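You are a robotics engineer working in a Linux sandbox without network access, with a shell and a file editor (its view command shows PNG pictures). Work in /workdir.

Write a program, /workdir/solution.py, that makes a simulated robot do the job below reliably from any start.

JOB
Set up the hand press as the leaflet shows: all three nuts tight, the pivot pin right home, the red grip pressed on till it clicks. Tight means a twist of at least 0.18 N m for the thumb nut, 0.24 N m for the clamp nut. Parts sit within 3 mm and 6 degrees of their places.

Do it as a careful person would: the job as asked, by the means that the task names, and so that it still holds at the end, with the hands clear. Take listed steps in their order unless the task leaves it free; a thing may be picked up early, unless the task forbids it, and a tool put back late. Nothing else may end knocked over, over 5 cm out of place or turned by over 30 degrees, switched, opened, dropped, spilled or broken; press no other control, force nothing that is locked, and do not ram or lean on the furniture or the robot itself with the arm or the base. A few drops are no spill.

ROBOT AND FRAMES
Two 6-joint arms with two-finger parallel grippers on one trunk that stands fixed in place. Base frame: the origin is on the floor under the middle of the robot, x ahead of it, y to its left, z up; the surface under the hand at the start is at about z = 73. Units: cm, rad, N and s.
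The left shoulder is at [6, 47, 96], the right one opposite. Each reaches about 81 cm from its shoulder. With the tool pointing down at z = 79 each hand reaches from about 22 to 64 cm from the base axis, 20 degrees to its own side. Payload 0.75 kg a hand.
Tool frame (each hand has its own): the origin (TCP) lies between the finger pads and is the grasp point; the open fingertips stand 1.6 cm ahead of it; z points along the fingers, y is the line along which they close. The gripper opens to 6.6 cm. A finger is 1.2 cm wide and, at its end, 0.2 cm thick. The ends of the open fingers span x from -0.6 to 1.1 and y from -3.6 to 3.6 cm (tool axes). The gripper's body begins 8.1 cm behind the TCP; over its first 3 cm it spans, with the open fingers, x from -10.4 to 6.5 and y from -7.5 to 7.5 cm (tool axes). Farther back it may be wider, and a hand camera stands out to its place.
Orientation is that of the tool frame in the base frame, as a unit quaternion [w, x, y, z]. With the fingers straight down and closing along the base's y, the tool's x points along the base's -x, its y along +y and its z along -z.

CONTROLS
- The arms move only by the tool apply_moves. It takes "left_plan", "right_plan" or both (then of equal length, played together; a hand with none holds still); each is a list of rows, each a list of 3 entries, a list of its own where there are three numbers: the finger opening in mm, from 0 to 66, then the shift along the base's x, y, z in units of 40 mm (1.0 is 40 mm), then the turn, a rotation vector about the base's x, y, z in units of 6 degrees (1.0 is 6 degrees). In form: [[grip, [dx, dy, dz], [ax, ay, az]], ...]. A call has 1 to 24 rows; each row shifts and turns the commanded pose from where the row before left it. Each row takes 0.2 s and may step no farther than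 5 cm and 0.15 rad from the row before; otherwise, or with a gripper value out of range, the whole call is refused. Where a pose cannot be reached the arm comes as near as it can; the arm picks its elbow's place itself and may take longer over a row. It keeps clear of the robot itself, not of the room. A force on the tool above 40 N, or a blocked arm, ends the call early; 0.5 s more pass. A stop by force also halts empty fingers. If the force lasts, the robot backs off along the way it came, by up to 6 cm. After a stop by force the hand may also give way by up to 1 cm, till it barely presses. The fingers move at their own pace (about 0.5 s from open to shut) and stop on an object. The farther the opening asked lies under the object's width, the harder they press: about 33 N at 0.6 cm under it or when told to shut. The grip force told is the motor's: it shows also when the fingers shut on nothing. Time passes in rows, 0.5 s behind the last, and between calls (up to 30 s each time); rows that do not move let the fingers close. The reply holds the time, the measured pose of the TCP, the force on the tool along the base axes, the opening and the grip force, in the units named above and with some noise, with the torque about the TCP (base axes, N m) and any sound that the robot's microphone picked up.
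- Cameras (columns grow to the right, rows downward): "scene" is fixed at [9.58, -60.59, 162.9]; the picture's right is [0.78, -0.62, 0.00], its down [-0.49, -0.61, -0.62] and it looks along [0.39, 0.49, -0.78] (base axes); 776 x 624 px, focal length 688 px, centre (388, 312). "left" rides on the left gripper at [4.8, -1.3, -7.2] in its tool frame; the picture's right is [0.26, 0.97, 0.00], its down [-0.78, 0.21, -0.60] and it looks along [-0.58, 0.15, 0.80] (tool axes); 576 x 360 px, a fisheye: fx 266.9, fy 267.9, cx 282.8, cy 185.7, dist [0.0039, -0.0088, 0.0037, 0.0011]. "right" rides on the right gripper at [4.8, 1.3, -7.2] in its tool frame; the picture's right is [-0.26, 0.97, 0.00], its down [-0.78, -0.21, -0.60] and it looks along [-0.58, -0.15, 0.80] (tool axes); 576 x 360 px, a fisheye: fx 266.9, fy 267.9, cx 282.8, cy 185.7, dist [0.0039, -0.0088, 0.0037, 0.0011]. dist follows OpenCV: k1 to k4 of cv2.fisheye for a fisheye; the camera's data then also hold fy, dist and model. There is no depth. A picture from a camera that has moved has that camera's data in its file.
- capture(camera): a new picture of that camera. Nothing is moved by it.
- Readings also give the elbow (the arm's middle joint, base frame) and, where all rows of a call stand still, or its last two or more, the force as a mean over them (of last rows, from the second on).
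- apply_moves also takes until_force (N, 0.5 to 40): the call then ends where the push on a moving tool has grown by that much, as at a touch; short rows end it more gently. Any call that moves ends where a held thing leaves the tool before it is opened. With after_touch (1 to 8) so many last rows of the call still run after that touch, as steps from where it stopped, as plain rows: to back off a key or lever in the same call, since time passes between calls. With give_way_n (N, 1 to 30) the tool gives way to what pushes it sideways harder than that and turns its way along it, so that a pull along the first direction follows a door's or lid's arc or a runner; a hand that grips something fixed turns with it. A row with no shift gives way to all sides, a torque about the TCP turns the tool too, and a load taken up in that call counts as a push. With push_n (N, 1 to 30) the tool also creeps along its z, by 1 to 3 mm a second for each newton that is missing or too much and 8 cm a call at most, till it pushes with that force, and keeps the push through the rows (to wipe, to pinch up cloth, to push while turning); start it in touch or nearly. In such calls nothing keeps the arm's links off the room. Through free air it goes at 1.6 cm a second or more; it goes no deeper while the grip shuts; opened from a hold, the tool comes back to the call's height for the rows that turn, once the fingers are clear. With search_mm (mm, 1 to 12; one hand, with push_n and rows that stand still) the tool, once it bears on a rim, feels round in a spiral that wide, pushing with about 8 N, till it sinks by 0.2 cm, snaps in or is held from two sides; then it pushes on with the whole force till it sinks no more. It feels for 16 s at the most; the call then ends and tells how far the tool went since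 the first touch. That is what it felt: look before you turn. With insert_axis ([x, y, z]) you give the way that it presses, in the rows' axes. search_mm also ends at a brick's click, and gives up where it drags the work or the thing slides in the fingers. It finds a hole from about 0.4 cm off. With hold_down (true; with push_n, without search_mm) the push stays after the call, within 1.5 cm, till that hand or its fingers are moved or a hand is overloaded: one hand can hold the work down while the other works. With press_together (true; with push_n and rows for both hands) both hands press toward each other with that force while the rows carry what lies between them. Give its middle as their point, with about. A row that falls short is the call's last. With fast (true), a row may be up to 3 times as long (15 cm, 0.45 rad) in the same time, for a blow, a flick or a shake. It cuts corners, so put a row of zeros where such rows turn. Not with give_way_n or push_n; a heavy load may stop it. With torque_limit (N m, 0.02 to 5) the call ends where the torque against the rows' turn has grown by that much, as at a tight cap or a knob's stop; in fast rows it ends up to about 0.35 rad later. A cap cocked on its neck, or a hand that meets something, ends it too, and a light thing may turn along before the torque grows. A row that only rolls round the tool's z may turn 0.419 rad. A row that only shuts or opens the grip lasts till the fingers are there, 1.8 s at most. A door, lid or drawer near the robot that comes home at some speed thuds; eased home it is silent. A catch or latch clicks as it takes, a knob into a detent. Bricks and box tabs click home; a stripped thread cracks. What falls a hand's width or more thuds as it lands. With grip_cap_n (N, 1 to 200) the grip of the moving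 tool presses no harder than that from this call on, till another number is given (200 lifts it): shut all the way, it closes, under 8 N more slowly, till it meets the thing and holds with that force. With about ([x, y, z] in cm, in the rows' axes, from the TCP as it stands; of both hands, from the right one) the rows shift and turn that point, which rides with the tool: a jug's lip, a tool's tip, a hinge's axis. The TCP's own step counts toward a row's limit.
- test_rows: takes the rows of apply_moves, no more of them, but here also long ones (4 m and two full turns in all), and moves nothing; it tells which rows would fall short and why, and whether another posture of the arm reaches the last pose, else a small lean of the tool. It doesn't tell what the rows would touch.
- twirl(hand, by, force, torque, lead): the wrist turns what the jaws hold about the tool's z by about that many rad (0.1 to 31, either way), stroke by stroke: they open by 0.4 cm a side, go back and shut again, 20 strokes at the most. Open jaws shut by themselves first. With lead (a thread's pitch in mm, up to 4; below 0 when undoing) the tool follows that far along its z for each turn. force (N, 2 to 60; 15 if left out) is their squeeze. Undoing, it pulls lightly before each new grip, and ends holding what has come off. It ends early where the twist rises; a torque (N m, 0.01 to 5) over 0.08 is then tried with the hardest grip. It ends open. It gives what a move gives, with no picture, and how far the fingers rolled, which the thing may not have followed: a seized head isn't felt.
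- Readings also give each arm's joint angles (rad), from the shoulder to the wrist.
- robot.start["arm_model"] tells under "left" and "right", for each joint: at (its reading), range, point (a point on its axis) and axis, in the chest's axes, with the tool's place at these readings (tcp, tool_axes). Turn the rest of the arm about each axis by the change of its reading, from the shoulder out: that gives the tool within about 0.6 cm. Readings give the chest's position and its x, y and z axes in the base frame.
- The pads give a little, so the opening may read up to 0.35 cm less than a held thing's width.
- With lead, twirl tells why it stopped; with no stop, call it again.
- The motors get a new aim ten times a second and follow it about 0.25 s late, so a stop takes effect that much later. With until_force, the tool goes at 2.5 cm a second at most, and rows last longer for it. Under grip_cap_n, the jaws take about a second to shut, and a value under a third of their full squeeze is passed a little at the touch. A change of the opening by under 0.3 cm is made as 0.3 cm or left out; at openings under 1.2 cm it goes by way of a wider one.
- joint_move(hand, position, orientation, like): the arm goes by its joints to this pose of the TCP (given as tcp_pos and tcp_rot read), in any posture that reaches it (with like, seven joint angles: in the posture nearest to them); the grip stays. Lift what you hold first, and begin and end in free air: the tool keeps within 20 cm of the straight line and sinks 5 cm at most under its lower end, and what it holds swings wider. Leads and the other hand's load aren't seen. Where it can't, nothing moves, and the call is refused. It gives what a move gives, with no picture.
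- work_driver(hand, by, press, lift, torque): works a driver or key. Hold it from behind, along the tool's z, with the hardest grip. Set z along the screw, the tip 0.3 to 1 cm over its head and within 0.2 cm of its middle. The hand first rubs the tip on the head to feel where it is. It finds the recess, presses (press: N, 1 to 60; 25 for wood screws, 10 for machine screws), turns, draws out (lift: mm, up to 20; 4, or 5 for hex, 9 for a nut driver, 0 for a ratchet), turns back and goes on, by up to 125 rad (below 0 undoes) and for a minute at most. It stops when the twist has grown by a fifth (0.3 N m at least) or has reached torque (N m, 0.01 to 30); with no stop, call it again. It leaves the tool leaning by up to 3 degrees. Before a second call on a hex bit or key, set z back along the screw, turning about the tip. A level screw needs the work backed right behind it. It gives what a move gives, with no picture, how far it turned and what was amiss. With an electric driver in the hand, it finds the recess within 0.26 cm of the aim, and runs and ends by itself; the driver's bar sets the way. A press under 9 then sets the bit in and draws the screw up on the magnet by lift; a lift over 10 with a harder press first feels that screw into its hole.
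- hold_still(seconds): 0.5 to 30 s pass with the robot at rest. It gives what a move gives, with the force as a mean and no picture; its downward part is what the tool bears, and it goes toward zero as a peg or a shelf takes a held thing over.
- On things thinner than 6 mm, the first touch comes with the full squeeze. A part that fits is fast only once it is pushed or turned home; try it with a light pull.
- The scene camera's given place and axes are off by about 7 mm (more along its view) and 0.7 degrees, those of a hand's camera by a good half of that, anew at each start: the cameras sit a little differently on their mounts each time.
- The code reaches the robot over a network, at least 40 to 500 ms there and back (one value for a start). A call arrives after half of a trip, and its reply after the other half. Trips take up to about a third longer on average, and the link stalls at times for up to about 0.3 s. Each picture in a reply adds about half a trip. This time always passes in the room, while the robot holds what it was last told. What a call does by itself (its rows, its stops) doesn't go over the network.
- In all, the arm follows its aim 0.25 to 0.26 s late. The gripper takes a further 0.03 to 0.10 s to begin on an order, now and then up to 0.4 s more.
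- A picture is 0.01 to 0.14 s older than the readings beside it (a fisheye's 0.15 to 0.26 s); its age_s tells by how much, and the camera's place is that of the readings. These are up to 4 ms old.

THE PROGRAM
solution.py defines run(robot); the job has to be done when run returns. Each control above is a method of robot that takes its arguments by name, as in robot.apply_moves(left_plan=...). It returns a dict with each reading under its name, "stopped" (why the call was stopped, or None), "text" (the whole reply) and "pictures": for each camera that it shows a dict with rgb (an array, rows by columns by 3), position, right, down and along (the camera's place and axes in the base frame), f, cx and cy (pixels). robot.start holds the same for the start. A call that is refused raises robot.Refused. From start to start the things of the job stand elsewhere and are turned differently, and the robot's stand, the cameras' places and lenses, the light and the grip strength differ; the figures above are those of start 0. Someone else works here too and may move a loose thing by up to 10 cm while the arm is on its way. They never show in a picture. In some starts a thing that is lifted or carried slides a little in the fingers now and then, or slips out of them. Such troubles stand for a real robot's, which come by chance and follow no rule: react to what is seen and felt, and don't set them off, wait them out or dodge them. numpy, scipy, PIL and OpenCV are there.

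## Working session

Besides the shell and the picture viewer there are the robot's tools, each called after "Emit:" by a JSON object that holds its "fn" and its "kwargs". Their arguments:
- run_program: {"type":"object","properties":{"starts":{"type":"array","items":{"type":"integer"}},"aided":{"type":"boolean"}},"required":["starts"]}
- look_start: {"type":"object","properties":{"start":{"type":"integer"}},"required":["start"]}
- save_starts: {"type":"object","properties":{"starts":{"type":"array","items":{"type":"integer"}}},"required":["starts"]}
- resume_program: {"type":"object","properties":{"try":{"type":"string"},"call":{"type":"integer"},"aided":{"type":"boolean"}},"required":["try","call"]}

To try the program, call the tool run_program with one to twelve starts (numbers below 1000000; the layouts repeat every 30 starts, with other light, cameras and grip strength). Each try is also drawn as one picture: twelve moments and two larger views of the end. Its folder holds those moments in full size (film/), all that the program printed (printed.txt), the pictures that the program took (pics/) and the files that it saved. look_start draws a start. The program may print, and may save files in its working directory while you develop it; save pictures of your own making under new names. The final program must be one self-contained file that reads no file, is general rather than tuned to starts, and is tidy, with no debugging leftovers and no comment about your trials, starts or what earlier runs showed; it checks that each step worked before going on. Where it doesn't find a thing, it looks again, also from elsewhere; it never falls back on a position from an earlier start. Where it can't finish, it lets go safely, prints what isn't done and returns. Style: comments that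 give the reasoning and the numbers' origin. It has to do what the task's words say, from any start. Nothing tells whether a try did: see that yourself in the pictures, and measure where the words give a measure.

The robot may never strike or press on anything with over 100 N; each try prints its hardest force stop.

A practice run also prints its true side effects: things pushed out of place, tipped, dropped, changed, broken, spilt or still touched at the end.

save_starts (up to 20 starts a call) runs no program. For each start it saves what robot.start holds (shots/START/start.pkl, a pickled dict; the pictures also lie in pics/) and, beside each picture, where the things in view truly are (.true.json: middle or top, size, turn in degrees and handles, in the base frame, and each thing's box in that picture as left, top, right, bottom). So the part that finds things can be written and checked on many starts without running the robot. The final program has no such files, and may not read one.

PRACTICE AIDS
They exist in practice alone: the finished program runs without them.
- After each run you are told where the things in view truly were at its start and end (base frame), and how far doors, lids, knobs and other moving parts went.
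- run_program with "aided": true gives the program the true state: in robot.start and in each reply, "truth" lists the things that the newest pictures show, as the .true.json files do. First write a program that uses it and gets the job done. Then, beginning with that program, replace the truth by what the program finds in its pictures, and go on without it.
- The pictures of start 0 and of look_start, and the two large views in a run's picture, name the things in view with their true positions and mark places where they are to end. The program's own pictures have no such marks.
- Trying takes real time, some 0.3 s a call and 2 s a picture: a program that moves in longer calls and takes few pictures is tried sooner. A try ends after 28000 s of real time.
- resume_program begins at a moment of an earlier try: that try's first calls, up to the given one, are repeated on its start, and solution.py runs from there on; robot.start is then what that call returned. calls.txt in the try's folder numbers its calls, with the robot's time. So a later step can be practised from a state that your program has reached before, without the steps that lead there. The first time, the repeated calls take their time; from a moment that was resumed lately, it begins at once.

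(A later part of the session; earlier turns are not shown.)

```bash
cd /workdir; cat src/f_arm.py
```

```text
# ---------------------------------------------------------------- one arm

def loft(sections, spacing):
    """Points on the skin of a body with the cross sections [(z, x0, x1, y0, y1), ...]."""
    def spaced(a, b):
        return np.linspace(a, b, int(np.ceil(np.abs(b - a).max() / spacing)) + 1)

    sections, points = np.array(sections, float), []
    for z, x0, x1, y0, y1 in np.vstack([spaced(a, b) for a, b in zip(sections, sections[1:])]):
        points += [p for p in grid(spaced(x0, x1), spaced(y0, y1), [z])
                   if p[0] in (x0, x1) or p[1] in (y0, y1) or z in sections[[0, -1], 0]]
    return np.unique(points, axis=0)


def hull_of(points):
    return np.unique(ConvexHull(points).equations.round(3), axis=0)


OPEN = 6.6
# The hand in its tool frame, from its outlines in pictures; a finger's y counts from its pad.
PAD = loft([(-1, -1.15, 1.5, 0, 0), (1.62, -0.15, 0.9, 0, 0)], 0.15)
FINGERTIP = loft([(-2, -1.65, 1.8, 0.3, 1.9), (0.45, -0.65, 1.15, 0, 0.8), (1.62, -0.15, 0.9, 0, 0.25)], 0.62)
FINGER_ROOT = loft([(-7, -2.4, 2.4, 0.6, 2.8), (-5.2, -3, 3, 0.6, 2.8), (-2, -1.65, 1.8, 0.3, 1.9)], 1.7)
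PALM = [loft(sections, 1.9) for sections in (
    [(-10, -2.9, 2.3, -7.5, 7.5), (-7.1, -2.8, 2.3, -7.5, 7.5)],                                    # rail
    [(-9.3, 3.5, 5.3, -2.5, 2.5), (-8.2, 3.5, 6.5, -2.5, 2.5), (-7.1, 3.8, 5.7, -2.5, 2.5)],        # camera
    [(-13.8, -8.2, -5, -2.6, 2.6), (-11.6, -11.7, -5, -2.6, 2.6), (-9.4, -10.7, -5, -2.6, 2.6)],    # bracket
    [(-15, -3.6, 3, -3.5, 3.5), (-8.3, -4, 2.2, -3.3, 3.9)])]                                       # motor
PALM.append(loft([(-23, -3.5, 3.5, -3.5, 3.5), (-15, -3.5, 3.5, -3.5, 3.5)], 3.5))                  # wrist
CAMERA_MOUNTS = {"left": pose([4.838, -1.275, -7.23], rot([-0.5437, -0.4183, 1.2648])),
                 "right": pose([4.838, 1.275, -7.23], rot([-0.4481, -0.5825, 1.7599]))}
FOREARM_POINTS = loft([(-3, -3.5, 3.5, -3.5, 3.5), (FOREARM, -3.5, 3.5, -3.5, 3.5)], 4)


def both_fingers(points, opening):
    return [(points + Y * opening / 2) * [1, side, 1] for side in (1, -1)]


class Arm:
    """Relates an arm's readings to where its hand truly is in the press's frame, and moves it.

    Joint angles q are always as the motors read them. The truth differs by 18 fixed errors: of
    the joints' zeros, the shoulder's place and the camera's mount. Each picture refines them.
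    """
    # Within the joints' ranges the elbow stays bent and doesn't swing back, where a wall may be,
    # and the wrist stays clear of its flip at zero. Far parts need all of the shoulder's 70 degrees.
    LOWEST = np.array([-100, -15, 22, -170, 10, -170]) * DEG
    HIGHEST = np.array([100, 70, 160, 170, 115, 170]) * DEG
    # How large the fixed errors may be, and what they leave unexplained in one picture.
    SPREAD = np.diag([*np.array([1, 0.7, 0.7, 3, 3, 3, 0.3, 0.3, 2]) * DEG, 6, 6, 0.5,
                      *[0.3 * DEG] * 3, 0.4, 0.4, 0.4]) ** 2
    WOBBLE = np.diag([0.08 * DEG] * 3 + [0.04] * 3) ** 2
    strength = 1050     # N cm; the shoulder lifts 1065 and stalls at 1155

    def __init__(self, robot, readings, side):
        self.robot, self.readings, self.side = robot, readings, side
        self.sign = 1 if side == "left" else -1
        self.stand = pose([6, 47 * self.sign, 96])
        self.lens = Lens(robot.start["pictures"][side])
        self.mount = CAMERA_MOUNTS[side]
        self.disagreements = []
        # Until it is seen, the press may be anywhere that both arms reach, on a board on the table.
        self.guess = shifted(self.stand, [-50, 0, -73 + TABLE])
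        self.errors, self.covariance, self.sightings = np.zeros(18), self.SPREAD, []
        self.parked = np.array([-8 * self.sign, -11, 102, 0, 72, 0]) * DEG
        self.aim = self.planned = self.q
        self.rising, self.trim, self.adrift = np.zeros(6), np.zeros(6), True
        self.opening, self.load, self.in_hand = OPEN, None, None

    def read(self, name):
        return np.array(self.readings[f"{self.side}_{name}"])

    def tcp_read(self):
        return pose(self.read("tcp_pos"), Rotation.from_quat(np.roll(self.read("tcp_rot"), -1)).as_matrix())

    def capture(self):
        """A picture and the joint angles at which it was taken."""
        picture = self.robot.capture(camera=self.side)["pictures"][self.side]
        axes = rot(rotvec(np.transpose([picture[k] for k in ("right", "down", "along")])))
        tool = pose(picture["position"], axes) @ inv(self.mount)
        # Pictures and readings disagree on the tool's place by a steady millimetre or so.
        self.disagreements.append((self.tcp_read() - tool)[:3, 3])
        return picture["rgb"], inverse(inv(self.stand) @ shifted(tool, np.median(self.disagreements, axis=0)))

    @property
    def q(self):
        return inverse(inv(self.stand) @ self.tcp_read())   # the TCP is read more finely than the joints

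    @property
    def width(self):
        return float(self.read("gripper_width"))

    @property
    def is_parked(self):
        return np.abs(self.q - self.parked).max() < 0.1

    @property
    def laden(self):
        return self.load is not None and self.load.shape is HEAD    # about 3.7 N; no other part weighs much

    @property
    def shoulder(self):
        return nudged(self.guess, self.errors[6:12])

    def tool(self, q=None):
        return self.shoulder @ forward((self.q if q is None else q) + self.errors[:6])

    def solve(self, tool):
        return inverse(inv(self.shoulder) @ tool) - self.errors[:6]

    def reaches(self, q, spare=0.0):
        # Rolled far round, the hand's bracket meets the forearm unless the wrist is fairly straight.
        bracket = q[..., 4] + spare < np.interp(np.abs(q[..., 5]), [60 * DEG, 90 * DEG], [115 * DEG, 77 * DEG])
        return (q > self.LOWEST + spare).all(-1) & (q < self.HIGHEST - spare).all(-1) & bracket

    def strain(self, q, laden):
        """The weight on the shoulder, as a share of what its motor can lift. It can hold and lower more."""
        elbow, wrist, tool = links(q)
        levers = norm(np.stack([elbow, wrist, tool[..., :3, 3]], -2)[..., :2], axis=-1)
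        return levers @ [8.2, 7.85, 4.3 + 3.7 * laden] / self.strength

    def camera(self, q, errors):
        return (nudged(self.guess, errors[..., 6:12]) @ forward(q + errors[..., :6])
                @ nudged(self.mount, errors[..., 12:]))

    def camera_slopes(self, qs):
        """For each of the joint angles, the camera's pose and its steps per unit of each error."""
        trials = self.errors + 1e-5 * np.eye(19, 18, -1)
        cameras = self.camera(np.repeat(qs, 19, axis=0), np.tile(trials, (len(qs), 1)))
        steps = step_to(np.repeat(cameras[::19], 19, axis=0), cameras) / 1e-5
        return cameras[::19], steps.reshape(-1, 19, 6)[:, 1:].swapaxes(1, 2)

    def camera_doubt(self, q):
        J = self.camera_slopes([q])[1][0]
        return J @ self.covariance @ J.T + self.WOBBLE

    def learn(self, q, camera, information):
        """Fit the errors anew to all camera poses found so far; one that doesn't agree counts less."""
        self.sightings.append((q, camera, inv(inv(information) + self.WOBBLE)))
        qs, cameras, weights = map(np.array, zip(*self.sightings))
        for tolerance in (1e4, 100, 12, 12):
            expected, J = self.camera_slopes(qs)
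            misses = step_to(expected, cameras)[..., None]
            pull = J.swapaxes(1, 2) @ weights / (1 + misses.swapaxes(1, 2) @ weights @ misses / tolerance)
            self.covariance = inv((pull @ J).sum(0) + inv(self.SPREAD))
            self.errors += self.covariance @ ((pull @ misses).sum(0)[:, 0] - inv(self.SPREAD) @ self.errors)

    def load_points(self):
        return None if self.load is None else place(self.in_hand, self.load.shape.points)

    def fingers(self):
        return both_fingers(FINGERTIP, self.width) + both_fingers(FINGER_ROOT, self.width)

    def forearm(self, q):
        elbow, wrist, _ = links(q + self.errors[:6])
        return self.shoulder @ pose(elbow, turn_onto(Z, wrist - elbow))

    def bodies(self):
        return [place(self.tool(), b) for b in self.fingers() + PALM] + [place(self.forearm(self.q), FOREARM_POINTS)]

    def bulk(self):
        return np.vstack(self.bodies() + ([place(self.tool(), self.load_points())] if self.load else []))

    def leads(self, q, rising):
        """How far the motors' aim must lead the joints against friction and sag, as measured in free air."""
        reach = norm(links(q)[1][:2])
        down = np.array([-0.14, 0.15 - 0.0586 * reach, -0.8, -0.2, -0.2, -0.2])
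        up = np.array([0.14, np.interp(reach, [40, 54, 58], [0, -0.4, -0.8]), 0.06, 0.16, 0.16, 0.16])
        if self.laden:
            sag = jacobian(forward, q)[5] * [0, 0.023, 0.01, 0.075, 0.075, 0.075]   # degrees per cm of lever
            down, up = down + sag - 0.35 * np.abs(sag), up + sag + 0.35 * np.abs(sag)
        return (down + rising * (up - down)) * DEG

    def jump(self, q):
        """Go by the joints. Unlike rows, this tells the motors' aim outright and picks the posture."""
        aim = q + self.leads(q, 0.5)
        M = self.stand @ forward(aim)
        like = np.insert(q * [-self.sign, 1, 1, -self.sign, 1, -self.sign], 2, 0)
        self.readings.update(self.robot.joint_move(
            hand=self.side, position=M[:3, 3].tolist(), like=like.tolist(),
            orientation=np.roll(Rotation.from_matrix(M[:3, :3]).as_quat(), 1).tolist()))
        self.aim, self.planned, self.adrift = aim, q, False
        self.send([aim])

    def send(self, aims, **options):
        """Play joint aims as rows. Returns why the robot stopped early, or None."""
        aims = np.array(aims)
        for part in np.array_split(aims, -(-len(aims) // 24)):
            poses = forward(np.vstack([self.aim, part]))
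            rows = [[10 * self.opening, (s[3:] / 4).tolist(), (s[:3] / (6 * DEG)).tolist()]
                    for s in step_to(poses[:-1], poses[1:])]
            self.readings.update(self.robot.apply_moves(**{self.side + "_plan": rows}, **options))
            self.aim = part[-1]
            if self.readings["stopped"] or "push_n" in options:
                # The robot has now moved its aim to about where the hand is.
                self.aim, self.planned, self.adrift = self.q, self.q, True
                break
        if self.load and (self.width < 0.25 or "left the tool" in str(self.readings["stopped"])):
            lost, self.load = self.load, None
            lost.pose = self.tool() @ self.in_hand
            lost.lose()
            raise Setback(f"the {lost.name} slipped out")
        return self.readings["stopped"]

    def follow(self, path, rest=False):
        """Move through joint angles. Returns why the robot stopped early, or None.

        A joint creeps on toward the middle of its friction band; `rest` ends there, so that it stays.
        """
        aims, last = [self.aim], self.planned
        for q in path:
            moving = np.abs(q - last) > 0.015 * DEG
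            self.rising, last = np.where(moving, q > last, self.rising), np.where(moving, q, last)
            aims.append(q + self.trim + self.leads(q, self.rising))
        self.planned = path[-1]
        if rest:
            self.rising = np.full(6, 0.5)
            aims += [aims[-1]] * 2 + [self.planned + self.trim + self.leads(self.planned, self.rising)] * 2
        return self.send(spaced_out(aims, 4.8, 0.145))

    def grip(self, opening, force=200):
        self.opening = opening
        self.send([self.aim] * 2, grip_cap_n=force)

    def glide(self, goal, pace=0.5, **options):
        """Move the tool in a straight line, by `pace` a row."""
        start = self.tool(self.planned)
        step = step_to(start, goal)
        count = int(max(norm(step[3:]) / pace, norm(step[:3]) / 0.08)) + 1
        return self.follow(self.solve(nudged(start, np.outer(np.arange(1, count + 1) / count, step))), **options)

    def withdraw(self, goal, way):
        """Glide to the goal, and on along `way` by as much as friction has held the hand back."""
        self.glide(goal, pace=1.0)
        for _ in range(4):
            lag = (goal - self.tool())[:3, 3] @ way
            if lag > 0.4:
                self.glide(shifted(self.tool(self.planned), min(lag, 1.5) * way), pace=1.0)

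    def steer(self, goal, way, tolerance):
        """Trim the aim toward the line that leads to the goal along `way`. True if the hand is on it.

        Within about 1.5 mm the hand doesn't answer its aim, and then it moves in jerks, so the
        trim changes in small steps. What counts is the load's front end.
        """
        front = self.in_hand if self.load else np.eye(4)
        turn, shift = step_to(self.tool() @ front, goal @ front).reshape(2, 3)
        aside, askew = shift - (shift @ way) * way, norm(turn) > 0.45 * DEG + tolerance / 12
        shift = unit(aside) * np.clip(0.7 * norm(aside), 0.04, 0.3) * (norm(aside) > 0.6 * tolerance)
        step = np.r_[0.5 * turn * askew, shift * [1, 1, 2]]     # the band is much the widest in height
        self.trim += self.solve(nudged(self.tool(self.planned) @ front, step) @ inv(front)) - self.planned
        return norm(aside) < tolerance and not askew

    def feed(self, goal, way, mouth, tolerance, force=4.0):
        """Go on along `way`, step by step. Returns how far short of the goal the hand got stuck.

        From `mouth` short of the goal the hand may touch, and by then it has to be on the line.
        Friction alone stalls it too, so it counts as stuck only once it also presses `force` harder.
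        """
        def state():
            return np.array([(goal - self.tool(q))[:3, 3] @ way for q in (self.q, self.planned)]
                            + [self.read("wrist_force") @ way])

        on_line = shifted(goal, -state()[1] * way)
        if np.abs(self.solve(on_line) - self.planned).max() > 0.05 * DEG:
            self.glide(on_line)
        at_last_advance, pauses = state(), 0
        while True:
            left, aimed, _ = state()
            if left < at_last_advance[0] - 0.08:
                at_last_advance = state()
            _, urged, pressed = at_last_advance - state()
            enough = force + 10 * (left > mouth + 0.15)
            stuck = urged > 0.3 and pressed > enough or urged > 0.3 * enough or left - aimed > 3
            if left < 0.06 or stuck or pauses > 16:
                return left
            if left < mouth - 0.15 or self.steer(goal, way, tolerance * (1 + pauses / 16)) or left > mouth + 0.45:
                aimed -= min(np.clip(0.5 * abs(left - mouth), 0.2, 0.8), max(left, 0.12))
            else:
                pauses += 1
            if self.glide(shifted(goal, -aimed * way), pace=0.41):
                raise Setback("the hand met something")

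    def push(self, way, force, rows=3, **options):
        """Let the robot press along `way`, which has another direction in its own readings."""
        axis = unit(step_to(forward(self.q), forward(self.solve(shifted(self.tool(), 0.5 * way))))[3:])
        return self.send([self.aim] * rows, push_n=force, insert_axis=axis.tolist(), **options)


def spaced_out(corners, shift, turn):
    """Joint angles after the first of `corners` and through the rest, in bounded steps of the tool."""
    path = []
    for a, b in zip(corners, corners[1:]):
        poses = forward(np.linspace(a, b, 9))
        steps = step_to(poses[:-1], poses[1:])
        count = int(8 * max(norm(steps[:, 3:], axis=1).max() / shift, norm(steps[:, :3], axis=1).max() / turn,
                            np.abs(b - a).max() / 8 / 0.2)) + 1
        path += list(np.linspace(a, b, count + 1)[1:])
```

```bash
cd /workdir; cat src/g_world.py src/h_eyes.py
```

```text
# ---------------------------------------------------------------- what stands where

class Relief:
    """The height of all that stands on the table, as a map for quick tests of many points."""
    CELL, CORNER, SIZE = 0.2, np.array([-70, -75]), (600, 750)

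    def __init__(self, solids, beneath=None):
        self.height = np.full(self.SIZE, TABLE, np.float32) if beneath is None else beneath.height.copy()
        self.padded = {}
        for solid in solids:
            (i0, j0), (i1, j1) = self.cells(solid.vertices.min(0)), self.cells(solid.vertices.max(0)) + 1
            feet = grid(np.arange(i0, i1), np.arange(j0, j1), [0]) * self.CELL + [*self.CORNER, 0]
            bottom, top = passage(solid.hull, feet, Z)
            patch = self.height[i0:i1, j0:j1]
            patch[:] = np.maximum(patch, np.where(bottom < top, top, TABLE).reshape(patch.shape))

    def flood(self, height, from_x=-np.inf):
        beyond = self.CORNER[0] + self.CELL * np.arange(self.SIZE[0]) > from_x
        self.height[beyond] = np.maximum(self.height[beyond], height)

    def cells(self, points):
        return ((points[..., :2] - self.CORNER) / self.CELL + 0.5).astype(int).clip(0, np.array(self.SIZE) - 1)

    def room(self, points, margin):
        """The least height of each set of points over all that lies within `margin` sideways."""
        if margin not in self.padded:
            disc = cv2.getStructuringElement(cv2.MORPH_ELLIPSE, (2 * round(margin / self.CELL) + 1,) * 2)
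            self.padded[margin] = cv2.dilate(self.height, disc)
        at = self.cells(points)
        return (points[..., 2] - self.padded[margin][at[..., 0], at[..., 1]]).min(-1)


class Thing:
    """Anything on the table. Once fitted, it sits on its `host`, ideally in the pose `seat`."""

    def __init__(self, name, shape, M=None, host=None, seat=np.eye(4)):
        self.name, self.shape, self.pose, self.host, self.seat = name, shape, M, host, seat
        self.fitted = M is not None and host is not None

    @property
    def goal(self):
        return self.host.pose @ self.seat


class Cell:
    """The two arms and all they know of the table; moves them about without touching anything."""
    TRAVEL_ROOM = 2.0   # covers the joints' friction band and their lag on the way

    def __init__(self, robot):
        self.robot, self.readings = robot, dict(robot.start)
        self.arms = [Arm(robot, self.readings, side) for side in ("left", "right")]
        self.board, self.base = Thing("board", BOARD, np.eye(4)), Thing("base", BASE, np.eye(4))
        self.landmarks = [self.board, Thing("holders", HOLDERS, np.eye(4), self.board),
                          self.base, Thing("posts", POSTS, np.eye(4), self.base)]
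        self.leaflet, self.parts = Thing("leaflet", LEAFLET), list_parts(self.base)
        self.things = [*self.landmarks, self.leaflet, *self.parts]
        self.base_doubt = planar_doubt(0.1, 0.02)
        self.ground = self.lay_out_room()
        self.reliefs = {}

    def other(self, arm):
        return self.arms[arm is self.arms[0]]

    def nearer_arm(self, point):
        return min(self.arms, key=lambda arm: norm(arm.shoulder[:3, 3] - point))

    @property
    def missing(self):
        return [part for part in self.parts if part.pose is None]

    def lay_out_room(self):
        """Keep off the robot's deck, mast and shoulders, and within its width: walls may stand beside it."""
        (x, left), (_, right) = [arm.shoulder[:2, 3] for arm in self.arms]
        solids = [box((-70, x + 12), (-75, 75), (TABLE, 9.7)), box((-70, x + 5), (right + 37, left - 37), (0, 99)),
                  box((-70, 50), (left + 11, 75), (TABLE, 99)), box((-70, 50), (-75, right - 11), (TABLE, 99)),
                  rod(7, (0, 35), x, left), rod(7, (0, 35), x, right)]
        return Relief(solids)

    def move(self, thing, M):
        for other in self.things:
            if other.fitted and other.host is thing:
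                self.move(other, M @ inv(thing.pose) @ other.pose)
        thing.pose = M

    def jostle(self):
        """The base stands loose on the board; a few newtons slide it."""
        self.base_doubt = planar_doubt(2, 0.3)

    def present(self, without=()):
        return [t for t in self.things if t.pose is not None and t not in without]

    def hulls(self, without=()):
        return [s.hull @ inv(t.pose) for t in self.present(without) for s in t.shape.solids]

    def relief(self, without=()):
        things = self.present([*without, *(arm.load for arm in self.arms)])
        key = id(self.ground), len(self.missing), np.array([t.pose for t in things]).tobytes()
        if key not in self.reliefs:
            self.reliefs = dict(list(self.reliefs.items())[-1:])
            self.reliefs[key] = Relief([s.moved(t.pose) for t in things for s in t.shape.solids], self.ground)
            # What hasn't been found may stand anywhere.
            self.reliefs[key].flood(max([part.shape.vertices[:, 2].max() + 1 for part in self.missing], default=TABLE))
            if self.leaflet.pose is None:
                self.reliefs[key].flood(30, BOARD_X[1] + 8)
        return self.reliefs[key]

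    def clear(self, arm, q, margin, opening=None, without=(), load=None, alone=False, beside=0.0):
        """For each of the joint angles: in reach, with the fingertips and load `margin` off all else?

        The rest of the hand, whose points lie wider apart, keeps a little more. `alone` leaves the
        other arm out of account, and `beside` asks for more room sideways.
        """
        relief, tools, good = self.relief(without), arm.tool(q), arm.reaches(q, -DEG)
        opening = np.broadcast_to(max(arm.width, arm.opening) if opening is None else opening, len(q))
        bodies = [(tools @ pose(np.outer(opening, Y * side / 2)), points * [1, side, 1], room)
                  for points, room in ((FINGERTIP, margin), (FINGER_ROOT, max(margin, 0.6))) for side in (1, -1)]
        bodies += [(tools, np.vstack(PALM), max(margin, 0.6))] + ([] if load is None else [(tools, load, margin)])
        for frames, points, room in bodies:
            good[good] = relief.room(place(frames[good], points), max(room, beside)) > room
        if good.any() and not alone:
            forearms = place(arm.forearm(q[good]), FOREARM_POINTS)
            own = np.concatenate([forearms] + [place(frames[good], thinned(p, 4)) for frames, p, _ in bodies], 1)
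            gaps = cKDTree(self.other(arm).bulk()).query(own, distance_upper_bound=4 + margin)[0]
            good[good] = np.isinf(gaps).all(1) & (relief.room(forearms, 2.0) > 2)
        return good

    def passable(self, arm, corners):
        path = spaced_out(corners, 1.5, 0.12)
        lifting = np.diff(path[:, 1], prepend=corners[0][1]) < -1e-4
        if (arm.strain(path[lifting], arm.laden) > 1).any():
            return False
        # The ends may lie closer to things than the way between them.
        ends = np.array([corners[0], corners[-1]])
        gone, to_go = norm(arm.tool(path)[:, :3, 3] - arm.tool(ends)[:, None, :3, 3], axis=2)
        away = np.minimum(gone, to_go) > 6
        near = ~away & (self.clear(arm, ends[:1], 0.6, load=arm.load_points()) | (gone > 3))
        return all(self.clear(arm, q, room, load=arm.load_points()).all()
                   for q, room in ((path[away], self.TRAVEL_ROOM), (path[near], 0.6)) if len(q))

    def fold(self, arm):
        """Corners of a way on which elbow and wrist ease an overstrained shoulder."""
        if arm.strain(arm.q, arm.laden) > 1:
            bends = random.normal(size=(3000, 6)) * [0.15, 0, 0.4, 0.8, 0.8, 0.4]
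            q = arm.q + bends[np.argsort(norm(bends, axis=1))]
            q = q[arm.strain(q, arm.laden) < 0.99]
            for eased in q[self.clear(arm, q, self.TRAVEL_ROOM, load=arm.load_points())][:40]:
                if self.passable(arm, [arm.q, eased]):
                    return [arm.q, eased]
        return [arm.q]

    def route(self, arm, goal):
        """Corners of a free way to the goal, direct or by raised poses; None if there is none."""
        opening, upward = self.fold(arm), np.array([0, -1, 0.1, 0, 0, 0])
        ends = np.array([opening[-1], goal])
        if arm.laden:   # lift first, and generously: the shoulder lags, and farther out it may stall
            ends[:, 1] = ends[:, 1].min() - 0.06
        detours = [ends]
        for up in (0.06, 0.12, 0.2, 0.35):
            detours += [[ends.mean(0) + up * upward]] * (not arm.laden) + [ends + up * upward]
        for spread in np.linspace(0.05, 0.3, 40):
            near = ends + spread * (random.normal(size=(2, 6)) * random.random((2, 1)) + upward)
            detours += [np.insert(near, 1, ends.mean(0) + random.random(6) * (arm.parked - ends.mean(0)), axis=0)]
        ways = ([*opening, *np.clip(detour, arm.LOWEST, arm.HIGHEST), goal] for detour in detours)
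        return next((corners for corners in ways if self.passable(arm, corners)), None)

    def travel(self, arm, goal):
        for _ in range(4):
            if arm.adrift:
                arm.jump(arm.q)
            corners = self.route(arm, goal)
            if corners is None:
                raise Setback("no free way for the arm")
            arm.planned, arm.trim = arm.q, np.zeros(6)
            if not arm.follow(spaced_out(corners, 2.5 if arm.load else 4, 0.13), rest=True):
                return
            if arm.strain(arm.q, arm.laden) < 0.92:
                break
            arm.strength *= 0.97
        raise Setback("the arm was stopped on its way")

    def park(self, arm):
        if not arm.is_parked:
            self.travel(arm, arm.parked)


class Setback(Exception):
    """A step went wrong in a way that a fresh look and another try may mend."""
# ---------------------------------------------------------------- looking

class Eyes(Cell):
    """Takes pictures from well chosen places and fits the known shapes to them."""

    def look(self, arm):
        """A picture whose camera is placed by the board and the base; the arm learns from it."""
        rgb, q = arm.capture()
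        for holder in self.arms:
            if holder.load:
                holder.load.pose = holder.tool() @ holder.in_hand
        expected, doubt = arm.camera(q, arm.errors), arm.camera_doubt(q)
        own = [place(inv(expected) @ arm.tool(q), points) for points in arm.fingers()]
        view = View(rgb, arm.lens, expected, own + [place(inv(expected), b) for b in self.other(arm).bodies()])
        fits = [self.fit_camera(view, expected, expected, doubt)]
        while len(fits) < 4 and max(fit[0].support for fit in fits) < 0.72 and len(arm.sightings) < 6:
            fits.append(self.fit_camera(view, self.search_camera(view, expected, doubt), expected, doubt))
        evidence, (camera, base), covariance = max(fits, key=lambda fit: fit[0].merit)
        view.pose, view.support = expected, evidence.support
        if view.support > 0.55:
            view.pose, self.base_doubt = camera, covariance[6:, 6:] + planar_doubt(0.03, 0.005)
            self.move(self.base, pose(base[:3, 3] * [1, 1, 0], about(Z, rotvec(base[:3, :3])[2])))
            # Take out what the arm knew before, so that it isn't counted twice.
            news = inv(covariance[:6, :6]) - inv(doubt) + 0.01 * np.eye(6)
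            arm.learn(q, nudged(camera, inv(news) @ inv(doubt) @ step_to(expected, camera)), news)
        view.tool = arm.tool(q)
        view.balance(self.hulls())
        return view

    def search_camera(self, view, expected, doubt):
        """The camera pose within the doubt that best lays the board and base on their colours."""
        def rate(steps, blur):
            worlds = view.pose @ inv(nudged(expected, steps))
            found, length = sum(view.rate(t.shape, worlds @ t.pose, blur) for t in (self.board, self.base))
            return found / (length + 600)

        return nudged(expected, evolve(rate, doubt, 1000, (14, 14, 7, 7, 4, 4)))

    def search_part(self, part, start, views, doubt, count=400):
        """The pose within the doubt, which is given at the part's middle, whose outlines show best."""
        def poses(steps):
            return nudged(start @ pose(part.shape.centre), steps) @ pose(-part.shape.centre)

        def rate(steps, blur):
            found, length = sum(view.rate(part.shape, poses(steps), blur) for view in views)
            return found / (length + 60)

        return poses(evolve(rate, doubt, count, (7, 4, 4, 2, 2)))

    def fit_camera(self, view, start, expected, doubt):
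        """Fit the camera and the base together. Returns the evidence, both poses and their covariance."""
        before, prior = np.array([expected, self.base.pose]), inv(block_diag(doubt, self.base_doubt))
        poses, step = np.array([start, self.base.pose]), np.zeros(12)
        for reach in (7, 4, 2, 2, 2):
            view.pose, base = poses = nudged(poses, step.reshape(2, 6))
            self.move(self.base, base)
            eye, evidence = view.pose[:3, 3], Evidence(0, 0)
            for t in self.landmarks:
                slopes = np.c_[-np.eye(6), carried_over(eye - base[:3, 3]) * (self.base in (t, t.host))]
                evidence += view.evidence(t.shape, t.pose, self.hulls([t]), reach, eye).through(slopes)
            covariance = inv(evidence.information + prior)
            step = covariance @ (evidence.pull + prior @ step_to(poses, before).ravel())
        self.move(self.base, before[1])
        return evidence, nudged(poses, step.reshape(2, 6)), covariance

    def fit_part(self, part, start, views, doubt, reaches=(8, 5, 3, 2, 2)):
        """The pose that best fits the views, given the doubt about `start` at the part's middle."""
        hulls, middle = self.hulls([part]), pose(part.shape.centre)
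        M, step = start @ middle, np.zeros(6)
        for reach in reaches:
            M = nudged(M, step)
            evidence = sum((view.evidence(part.shape, M @ inv(middle), hulls, reach, M[:3, 3]) for view in views),
                           Evidence())
            step = inv(evidence.information + inv(doubt)) @ (evidence.pull + inv(doubt) @ step_to(M, start @ middle))
        return nudged(M, step) @ inv(middle), evidence

    def refit(self, part, views, doubt):
        starts = [part.pose, self.search_part(part, part.pose, views, doubt)]
        return best_of(self.fit_part(part, M, views, doubt) for M in starts)

    def viewpoints(self, arm, points, distances, elevations, besides=()):
        """Joint angles from which the arm sees the points, best first; unlike the cameras `besides` is good."""
        count, centre = 2500, points.mean(0)
        outward = about(Z, random.uniform(0, 2 * np.pi, count)) @ about(Y, -random.uniform(*elevations, count) * DEG) @ X
        slant = rot(random.normal(size=(count, 3)) * [0.3, 0.2, 0])
        axes = turn_onto(Z, -outward) @ about(Z, random.uniform(0, 2 * np.pi, count)) @ slant
        cameras = pose(centre + outward * random.uniform(*distances, (count, 1)), axes)
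        q = arm.solve(cameras @ inv(arm.mount))
        keep = arm.reaches(q, 3 * DEG)
        q, cameras, outward = q[keep], cameras[keep], outward[keep]
        if not len(q):
            return
        area = arm.lens.open_area([place(inv(arm.mount), p) for p in arm.fingers()])
        in_picture = lookup(blurred(area, 12) > 0.9, arm.lens.project(place(inv(cameras), points)))
        hulls = [h for h in self.hulls() if outside(h, points).mean() > 0.3]
        hulls = grown(hulls, -0.1) + grown([hull_of(b) for b in self.other(arm).bodies()], 0.3)
        merit = (in_picture & ~hidden(cameras[:, None, :3, 3], points, hulls)).mean(1)
        merit += 0.2 * lookup(area, arm.lens.project(place(inv(cameras) @ self.base.pose, BASE.points))).mean(1)
        for camera in besides:
            merit *= 0.3 + 0.7 * np.sin(angle(outward, camera[:3, 3] - centre)).clip(0, 0.8) / 0.8
        merit -= 0.03 * np.abs(q - arm.q).max(1) + 0.1 * norm(cameras[:, :3, 3] - centre, axis=1) / distances[0]
        for best in np.array_split(np.argsort(-merit), len(q) // 40 + 1):
            yield from q[best[self.clear(arm, q[best], self.TRAVEL_ROOM)]]

    def face(self, arm, points, distances, elevations=(30, 85), besides=()):
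        for q in itertools.islice(self.viewpoints(arm, points, distances, elevations, besides), 5):
            if self.route(arm, q):
                return self.travel(arm, q)
        raise Setback("no place to look from")

    def find_press(self):
        """Look from high above until each arm has seen where the board and the base are."""
        for arm in self.arms:
            arm.jump(arm.parked)
        for arm in self.arms:
            for attempt in range(6):
                turn = about(Z, -arm.sign * (0.9 + 0.15 * attempt * (-1) ** attempt)) @ about(Y, np.pi - 0.3)
                arm.jump(inverse(inv(arm.stand) @ pose([42, arm.sign * (10 + 2 * attempt), 108], turn)))
                self.look(arm)
                if arm.sightings:
                    break
            else:
                raise Setback("the press's base is not to be seen")
            arm.jump(arm.parked)
        self.ground = self.lay_out_room()
```

```bash
cd /workdir; cat src/i_part.py src/i_seek.py
```

```text
# ---------------------------------------------------------------- the job's parts

class Part(Thing):
    """A loose part: where it belongs, which turns leave it the same, and how it can lie and be held.

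    It goes into its place along `way`, meets the press `entry` before it is home, with `play` to
    each side, and may slide the last `slide` by itself. A pinch is (point, closing direction, width); the hand may be
    tilted about that direction. `tips` are the turns, in degrees, by which it can fall over.
    """
    PAD_MIDDLE = 0.35               # the tool's x at the middle of a pad
    BITES = (0.2, 0.7, 1.1)         # the tool's z at the pinch; the fingers end at 1.62

    def __init__(self, name, shape, host, seat, entry, play, pinches, turns=36, flips=False, tips=(), slide=0.0,
                 pitch=0.0, tight=0.0):
        super().__init__(name, shape, None, host, seat)
        self.entry, self.play, self.slide, self.round = entry, play, slide, turns > 4
        self.pitch, self.tight, self.last_seen = pitch, tight, np.zeros(3)
        self.plainness = 0.02 if shape is SPRING else 1     # how well its tilt shows; slanting coils feign one
        self.symmetries = pose(R=about(Z, np.arange(turns) * 2 * np.pi / turns))
        if flips:
            over = turned(np.eye(4), about(X, np.pi), shape.centre)
            self.symmetries = np.concatenate([self.symmetries, self.symmetries @ over])
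        self.rests = [pose([*-(R @ shape.centre)[:2], -(shape.vertices @ R[2]).min()], R)
                      for R in rot(np.array([0 * Z, *tips]) * DEG)]
        grasps = []
        for (point, closing, width), bite in itertools.product(pinches, self.BITES):
            downward = np.transpose([np.cross(closing, -Z), closing, -Z])
            tilted = about(closing, np.arange(-180, 180, 6) * DEG) @ downward
            tools = pose(point, tilted) @ pose([-self.PAD_MIDDLE, 0, -bite])
            hand = np.vstack(both_fingers(np.vstack([FINGERTIP, FINGER_ROOT]), width + 0.9) + PALM[:3])
            off_middle = norm((point - shape.centre)[:2])
            grasps += [(tool, width, 2 * self.firmness(tool, width) - 0.1 * off_middle)
                       for tool in tools[shape.distance(place(tools, hand)).min(1) > 0.25]]
        self.grasps, self.widths, self.merits = map(np.array, zip(*grasps))

    def firmness(self, tool, width):
        """From 0 to 1: the wider the patch that a pad touches, the less the part can swivel."""
        patch = PAD[self.shape.distance(place(tool, PAD + Y * (width / 2 - 0.08))) < 0]
        return np.tanh(norm(patch - patch.mean(0), axis=1).mean() / 0.5) if len(patch) else 0.0

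    def yaws(self, rest, degrees):
        return np.arange(0, 1 if self.round and abs(rest[2, 2]) > 0.99 else 360, degrees) * DEG

    def turn_between(self, M, poses):
        traces = np.einsum("sij,...ij->...s", (M @ self.symmetries)[:, :3, :3], poses[..., :3, :3])
        return np.arccos(np.clip((traces.max(-1) - 1) / 2, -1, 1))

    def laid_flat(self, M, level):
        """The pose next to M in which it rests on a floor at that level."""
        turns = (M @ self.symmetries)[:, :3, :3]
        i, k = np.unravel_index((turns[:, 2] @ np.array(self.rests)[:, 2, :3].T).argmax(), (len(turns), len(self.rests)))
        R = turn_onto(turns[i] @ self.rests[k][2, :3], Z) @ turns[i]
        return pose([*(place(M, self.shape.centre) - R @ self.shape.centre)[:2], level + self.rests[k][2, 3]], R)

    def seen_from_above(self, rest):
        """Points on its upper side, and points just as high in the air beside it."""
        feet = grid(*[np.arange(-9, 9, 0.3)] * 2, [0])
        spans = [passage(solid.moved(rest).hull, feet, Z) for solid in self.shape.solids]
        heights = np.max([np.where(bottom < top, top, 0) for bottom, top in spans], axis=0)
        inside = heights > 0
        gap, nearest = cKDTree(feet[inside]).query(feet)
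        feet[:, 2] = heights[inside][nearest] - 0.1
        if self.shape.colour != "steel":    # whose sides only mirror the board
            feet[inside, 2] *= random.uniform(0.6, 1, inside.sum())
        return [random.permutation(feet[chosen])[:50] for chosen in (inside, (gap > 0.4) & (gap < 1.2))]

    @property
    def way(self):
        return -self.goal[:3, 2]

    def misfit(self, M):
        """How far the pose is short of home, how far beside the way there, and how much it is turned."""
        shift = place(M - self.goal, self.shape.centre)
        tilt = angle((M @ self.symmetries)[:, :3, 2], -self.way).min()
        return -shift @ self.way, norm(np.cross(shift, self.way)), tilt if self.round else self.turn_between(M, self.goal)

    def lose(self):
        self.last_seen, self.pose, self.fitted = place(self.pose, self.shape.centre), None, False

    def short_of(self, gap):
        return shifted(self.goal, np.multiply.outer(gap, -self.way))

    @property
    def standoff(self):
        """How far from home it is quite free of the press; the spindle stands over the column."""
        return self.entry + 1.0 + (SPINDLE_TOP - COLUMN_TOP) * (self.shape in (SPACER, HEAD))


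def list_parts(base):
    """The parts in the leaflet's order. Each height is the sum of what lies beneath."""
    def on_column(z):
        return base, pose([COLUMN_X, 0, z])

    def across(width, *heights):
        return [((0, 0, z), Y, width) for z in heights]

    def either_way(*pinches):
        return [(point, sign * closing, width) for point, closing, width in pinches for sign in (1, -1)]

    head = Part("head", HEAD, *on_column(7.5), 8.1, 0.07,
                either_way(((-4.9, 0, 5.6), Y, 3.6), ((-5.6, 1, 5), X, 3.2), ((-5.6, -1, 5), X, 3.2),
                           ((0, 1, 7.6), X, 3.6), ((0, -1, 7.6), X, 3.6)), turns=1, tips=[90 * X, -90 * X])
    lever = Part("lever", LEVER, head, pose([-9.02, 0, 6.2]), 2.4, 0.08,
                 either_way(((-0.5, 0, 1.15), Y, 1.36), ((-3.39, 0, 5.5), X, 0.96)), turns=1, tips=[90 * X, -90 * X])
    return [
        Part("fence", FENCE, base, pose([STUD_X, 0, PLATE_TOP], about(Z, np.pi / 2)), 2.0, 0.06,
             [((x, 0, z), Y, 2.2) for x in (0, -2.5, 2.5, -4, 4) for z in (0.8, 1.0)], turns=2, flips=True, tips=[90 * X]),
        Part("die", DIE, base, pose([DIE_X, 0, 0.9]), 1.1, 0.06, across(2.58, 1.9, 2.1), tips=[90 * Y, 180 * Y]),
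        Part("spacer", SPACER, *on_column(PLATE_TOP), 13.6, 0.08,
             across(3.2, 2.75, 4.3, 4.9) + [((0, 0, 4.5), unit(X + Y), 4.28)],
             turns=4, flips=True, tips=[90 * Y], slide=1.0),
        *[Part(f"{side} thumb nut", THUMB_NUT, base, pose([STUD_X, y, 3.2]), 0.8, 0.06, across(2.45, 0.7, 0.8, 0.9, 1.0),
               flips=True, tips=[90 * Y], pitch=0.1, tight=0.18)
          for side, y in (("left", STUD_Y), ("right", -STUD_Y))],
        head,
        Part("washer", WASHER, *on_column(15.9), 1.3, 0.05, across(3.0, 0.2), flips=True, slide=0.8),
        Part("clamp nut", CLAMP_NUT, *on_column(16.3), 0.9, 0.06, across(3.4, 1.0, 1.25), tips=[90 * Y],
             pitch=0.125, tight=0.24),
        Part("spring", SPRING, head, pose([-10.5, 0, 2.8]), 0.5, 0.1, across(2.12, 1.3, 1.55), flips=True, tips=[90 * Y]),
        Part("ram", RAM, head, pose([-10.5, 0, -3]), 8.0, 0.15, across(2.38, 8.4, 8.7), tips=[86 * Y]),
        lever,
        Part("pivot pin", PIN, head, pose([-5.8, 2.4, 7.2], about(X, np.pi / 2)), 4.2, 0.2, across(1.58, 4.9, 5.2),
             tips=[84 * Y]),
        Part("red grip", GRIP, lever, pose([-3.39, 0, 3.45]), 4.05, 0.1, across(2.33, 3.2, 4.6), tips=[90 * Y])]
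# ---------------------------------------------------------------- finding the loose parts

class Haze:
    """The space over the table in cells, each with the share of the views that see a colour through it."""
    CELL, CORNER, SIZE = 0.4, np.array([BOARD_X[0] - 4, -52, TABLE]), (124, 260, 28)
    RIM = 22            # cells; half the length of the longest part and a little more

    def __init__(self, views, things):
        cells = np.float32(grid(*map(np.arange, self.SIZE)) * self.CELL + self.CORNER)
        self.views, self.sights, self.feet = views, [], cells.reshape(*self.SIZE, 3)[:, :, :1] * [1, 1, 0]
        for view in views:
            away = norm(cells - np.float32(view.pose[:3, 3]), axis=1)
            near = np.flatnonzero(away < 52).astype(np.int32)
            pixels = view.pixels(cells[near])
            seen = lookup(view.open, pixels)
            self.sights.append((near[seen], np.int16(pixels[seen] + 0.5), away[near][seen]))
        self.ranges = np.full((len(views), *views[0].lens.rays.shape[:2]), 99.0)
        self.colours = np.full(self.ranges.shape, "", object)
        for thing in things:
            self.explain(thing)

    def explain(self, thing):
        """A known thing hides what is behind it, and its own colour is no sign of another."""
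        for view, ranges, colours in zip(self.views, self.ranges, self.colours):
            camera = inv(thing.pose) @ view.pose
            rays, toward = view.lens.rays @ camera[:3, :3].T, thing.shape.centre - camera[:3, 3]
            near = np.nonzero(norm(np.cross(rays, toward), axis=2) < thing.shape.radius + 0.5)
            for hull in grown([solid.hull for solid in thing.shape.solids], 0.3):
                enter, leave = passage(hull, camera[:3, 3], rays[near])
                hit = (enter > 0) & (enter < np.minimum(leave, ranges[near]))
                at = near[0][hit], near[1][hit]
                ranges[at], colours[at] = enter[hit] + 1, thing.shape.colour

    def shares(self, colour):
        total, count = np.zeros((2, np.prod(self.SIZE)), np.float32)
        for view, (cells, pixels, away), ranges, colours in zip(self.views, self.sights, self.ranges, self.colours):
            x, y = pixels.T
            weight = (away < (ranges * (colours != colour))[y // 3, x // 3]) * (35 / np.maximum(away, 20)) ** 2
            total[cells] += weight * view.likeness(colour)[y, x]
            count[cells] += weight
        shares = (total / (count + 0.4)).reshape(self.SIZE).transpose(2, 0, 1)
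        return np.pad(shares, [(0, 0)] + [(self.RIM, self.RIM)] * 2, "edge").copy()

    def guesses(self, part, floor):
        """Poses in which the part's upper side has its colour and the air beside it hasn't.

        They come as a few for each place, and the best place first.
        """
        def mean_at(points):
            cells = np.round((points - TABLE * Z) / self.CELL).astype(int) + [self.RIM, self.RIM, 0]
            cells = cells.clip(0, [2 * self.RIM, 2 * self.RIM, self.SIZE[2] - 1])
            return sum(shares[k, i:i + self.SIZE[0], j:j + self.SIZE[1]] for i, j, k in cells) / len(cells)

        shares, ground, poses, contrasts = self.shares(part.shape.colour), -floor.room(self.feet, 0), [], []
        for rest in part.rests:
            top, beside = part.seen_from_above(rest)
            # It lies on the table, the board or the base, or up to 1 cm higher on a holder or an edge.
            for level, yaw in grid([TABLE, 0, 0.8, PLATE_TOP], part.yaws(rest, 12)):
                M, possible = pose(level * Z, about(Z, yaw)), np.abs(level - ground - 0.45) < 0.6
                contrasts.append(np.float16((mean_at(place(M, top)) - mean_at(place(M, beside))) * possible))
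                poses.append(M @ rest)
        poses, contrasts = np.array(poses), np.array(contrasts)
        best = np.float32(contrasts.max(0))
        peaks = np.argwhere((best > 0.15) & (best == cv2.dilate(best, np.ones((9, 9)))))
        found = []
        for i, j in sorted(peaks, key=lambda peak: -best[tuple(peak)])[:6]:
            nearby = contrasts[:, max(i - 2, 0):i + 3, max(j - 2, 0):j + 3].max((1, 2))
            # Colour hardly tells a part from the same part turned end for end.
            nearby[part.turn_between(pose(R=about(Z, np.pi)) @ poses[nearby.argmax()], poses) < 5 * DEG] += 0.2
            found.append([])
            while len(found[-1]) < 3 and nearby.max() > 0.7 * best[i, j]:
                M = poses[nearby.argmax()]
                found[-1].append(shifted(M, self.feet[i, j, 0]))
                nearby[part.turn_between(M, poses) < 40 * DEG] = 0
        return found


@dataclasses.dataclass
class Sighting:
    """A fit of a part at a place where its colour shows."""
    part: Part
    spot: np.ndarray
    pose: np.ndarray
    evidence: Evidence

    def overlaps(self, shape, M):
        return (shape.distance(place(inv(M) @ self.pose, self.part.shape.points)) < 0.2).mean() > 0.3


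class Finder(Eyes):
    # The table ends 3.5 cm before the board; parts stand up to a hand's width behind and beside it.
    AREA = grid(np.arange(BOARD_X[0] - 3, BOARD_X[1] + 9, 3), np.arange(-45, 46, 3), [2.2])

    @property
    def floor(self):
        return Relief([t.shape.solids[0].moved(t.pose) for t in (self.board, self.base)])

    def survey(self, area):
        """Pictures that show each point of the area two or three times."""
        views, wanted = [], np.full(len(area), 2.6)
        for arm in self.arms:
            own, cameras = np.array([self.nearer_arm(point) is arm for point in area]), []
            while (wanted[own] > 0.9).sum() > 2:
                patches = (norm(area[:, None] - area, axis=2) < 15) & own & (wanted > 0.5)
                patch = patches[(patches @ wanted ** 2).argmax()]
                self.park(self.other(arm))
                self.face(arm, area[patch], (26, 35), (48, 88), cameras[-1:])
                view = self.look(arm)
                cameras.append(view.pose)
                wanted[patch] -= 0.25       # so that points which no camera can see are given up
                if view.support > 0.55 or len(arm.sightings) > 5:
                    views.append(view)
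                    wanted -= view.shows(area, self.hulls()) * above(-norm(area - view.pose[:3, 3], axis=1), -44, 5)
        return views

    def close_ups(self, shape, M, elevations=(35, 85)):
        points, views = place(M, shape.points), []
        arm = self.nearer_arm(points.mean(0))
        self.park(self.other(arm))
        for _ in range(2):
            self.face(arm, points, (13 + shape.radius, 25 + shape.radius), elevations, [view.pose for view in views])
            views.append(self.look(arm))
        return views

    def locate_large(self, thing, start, views, doubt):
        def rate(steps, blur):
            found, length = sum(view.rate(thing.shape, nudged(start, steps), blur) for view in views)
            return found / (length + 600)

        starts = [nudged(start, evolve(rate, doubt, 1000, (14, 14, 14, 7, 7, 4))) for _ in range(2)]
        return best_of(self.fit_part(thing, M, views, planar_doubt(3, 1)) for M in starts)

    def locate(self, part, starts, views):
        """Fit a loose part: at rest on the floor, unless a raised or leaning pose is plainly better."""
        def fit(start, doubt, count):
            return self.fit_part(part, self.search_part(part, start, views, doubt, count), views, doubt, (4, 3, 2, 2))

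        points = place(starts[0], part.shape.points)
        views = [view for view in views if view.shows(points, []).mean() > 0.3]
        views = sorted(views, key=lambda view: norm(view.pose[:3, 3] - points.mean(0)))[:3]
        if not views:
            return starts[0], Evidence()
        shift = 0.25 + 0.06 * part.shape.radius
        free = best_of(fit(M, np.diag([10 * DEG] * 3 + [shift, shift, 0.4]) ** 2, 400) for M in starts)
        levels = np.unique(-self.floor.room(place(free[0], part.shape.points[:, None]) * [1, 1, 0], 0).round(1))
        flat = best_of(fit(part.laid_flat(M, level), planar_doubt(6, shift), 120)
                       for M in (*starts, free[0]) for level in levels)
        return free if free[1].merit > 1.25 * max(flat[1].merit, 0) + 2 else flat

    def recognise(self, views):
        """Place the missing parts. Where several fit one place the best has it; doubtful ones get close-ups."""
        haze, sightings, inspected, depth = Haze(views, self.present([self.board])), [], [], 2
        while self.missing and depth <= 6:
            for part in self.missing:
                for starts in haze.guesses(part, self.floor)[:depth]:
                    spot = place(starts[0], part.shape.centre)
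                    if not any(s.part is part and norm(s.spot - spot) < 0.9 for s in sightings):
                        sightings.append(Sighting(part, spot, *self.locate(part, starts, views)))
                        if sightings[-1].evidence.support > 0.78:
                            break
            count, doubtful = len(self.missing), []
            for s in sorted(sightings, key=lambda s: -s.evidence.merit):
                rivals = [(t.shape, t.pose) for t in self.present(self.landmarks)] + [
                    (d.part.shape, d.pose) for d in doubtful]
                if s.part.pose is None and not any(s.overlaps(*rival) for rival in rivals):
                    close = any(norm(s.spot - spot) < 4 for spot in inspected)
                    if s.evidence.found > (0.5 if close else 0.68) * (s.evidence.expected + 8):
                        s.part.pose = s.pose
                        haze.explain(s.part)
                    elif not close and s.evidence.support > 0.3:
                        doubtful.append(s)
            if len(self.missing) < count:
                continue
            if doubtful and len(inspected) < 2 * depth - 2:
                s = max(doubtful, key=lambda s: s.evidence.support)
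                views, inspected = views + self.close_ups(s.part.shape, s.pose), inspected + [s.spot]
                haze = Haze(views, self.present([self.board]))
                sightings = [other for other in sightings if norm(other.spot - s.spot) >= 4]
            else:
                depth += 2

    def find_all(self):
        self.find_press()
        views = self.survey(self.AREA)
        # The leaflet stands somewhere behind the board, and the arms must keep off it.
        doubt = planar_doubt(12, 4) + np.diag([0, 0, 0, 0, 25, 0]) ** 2
        M, evidence = self.locate_large(self.leaflet, pose([BOARD_X[1] + 8, 0, TABLE]), views, doubt)
        if evidence.support > 0.45:
            self.leaflet.pose = M
        self.ground = self.lay_out_room()
        self.recognise(views)

    def take_stock(self):
        if len(self.missing) == len(self.parts):
            self.find_all()
        if self.missing:
            raise Setback(f"the {self.missing[0].name} is not to be seen")

    def find_again(self):
        """Search for what is missing, first round where it was. Other parts may have been moved as well."""
        for radius in (13, 99):
            if self.missing:
                views = self.survey(self.AREA[norm((self.AREA - self.missing[0].last_seen)[:, :2], axis=1) < radius])
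                for part in self.parts:
                    if part.pose is not None and not part.fitted:
                        evidence = self.fit_part(part, part.pose, views, planar_doubt(1, 0.1), (3, 2))[1]
                        if evidence.found < 0.42 * (evidence.expected - 15):
                            part.lose()
                if views:
                    self.recognise(views)

    def check(self, part):
        """Look closely at a loose part that may have shifted."""
        M, evidence = self.locate(part, [part.pose], self.close_ups(part.shape, part.pose))
        if evidence.support < 0.5:
            part.lose()
            raise Setback(f"the {part.name} isn't where it was left")
        part.pose = M
```

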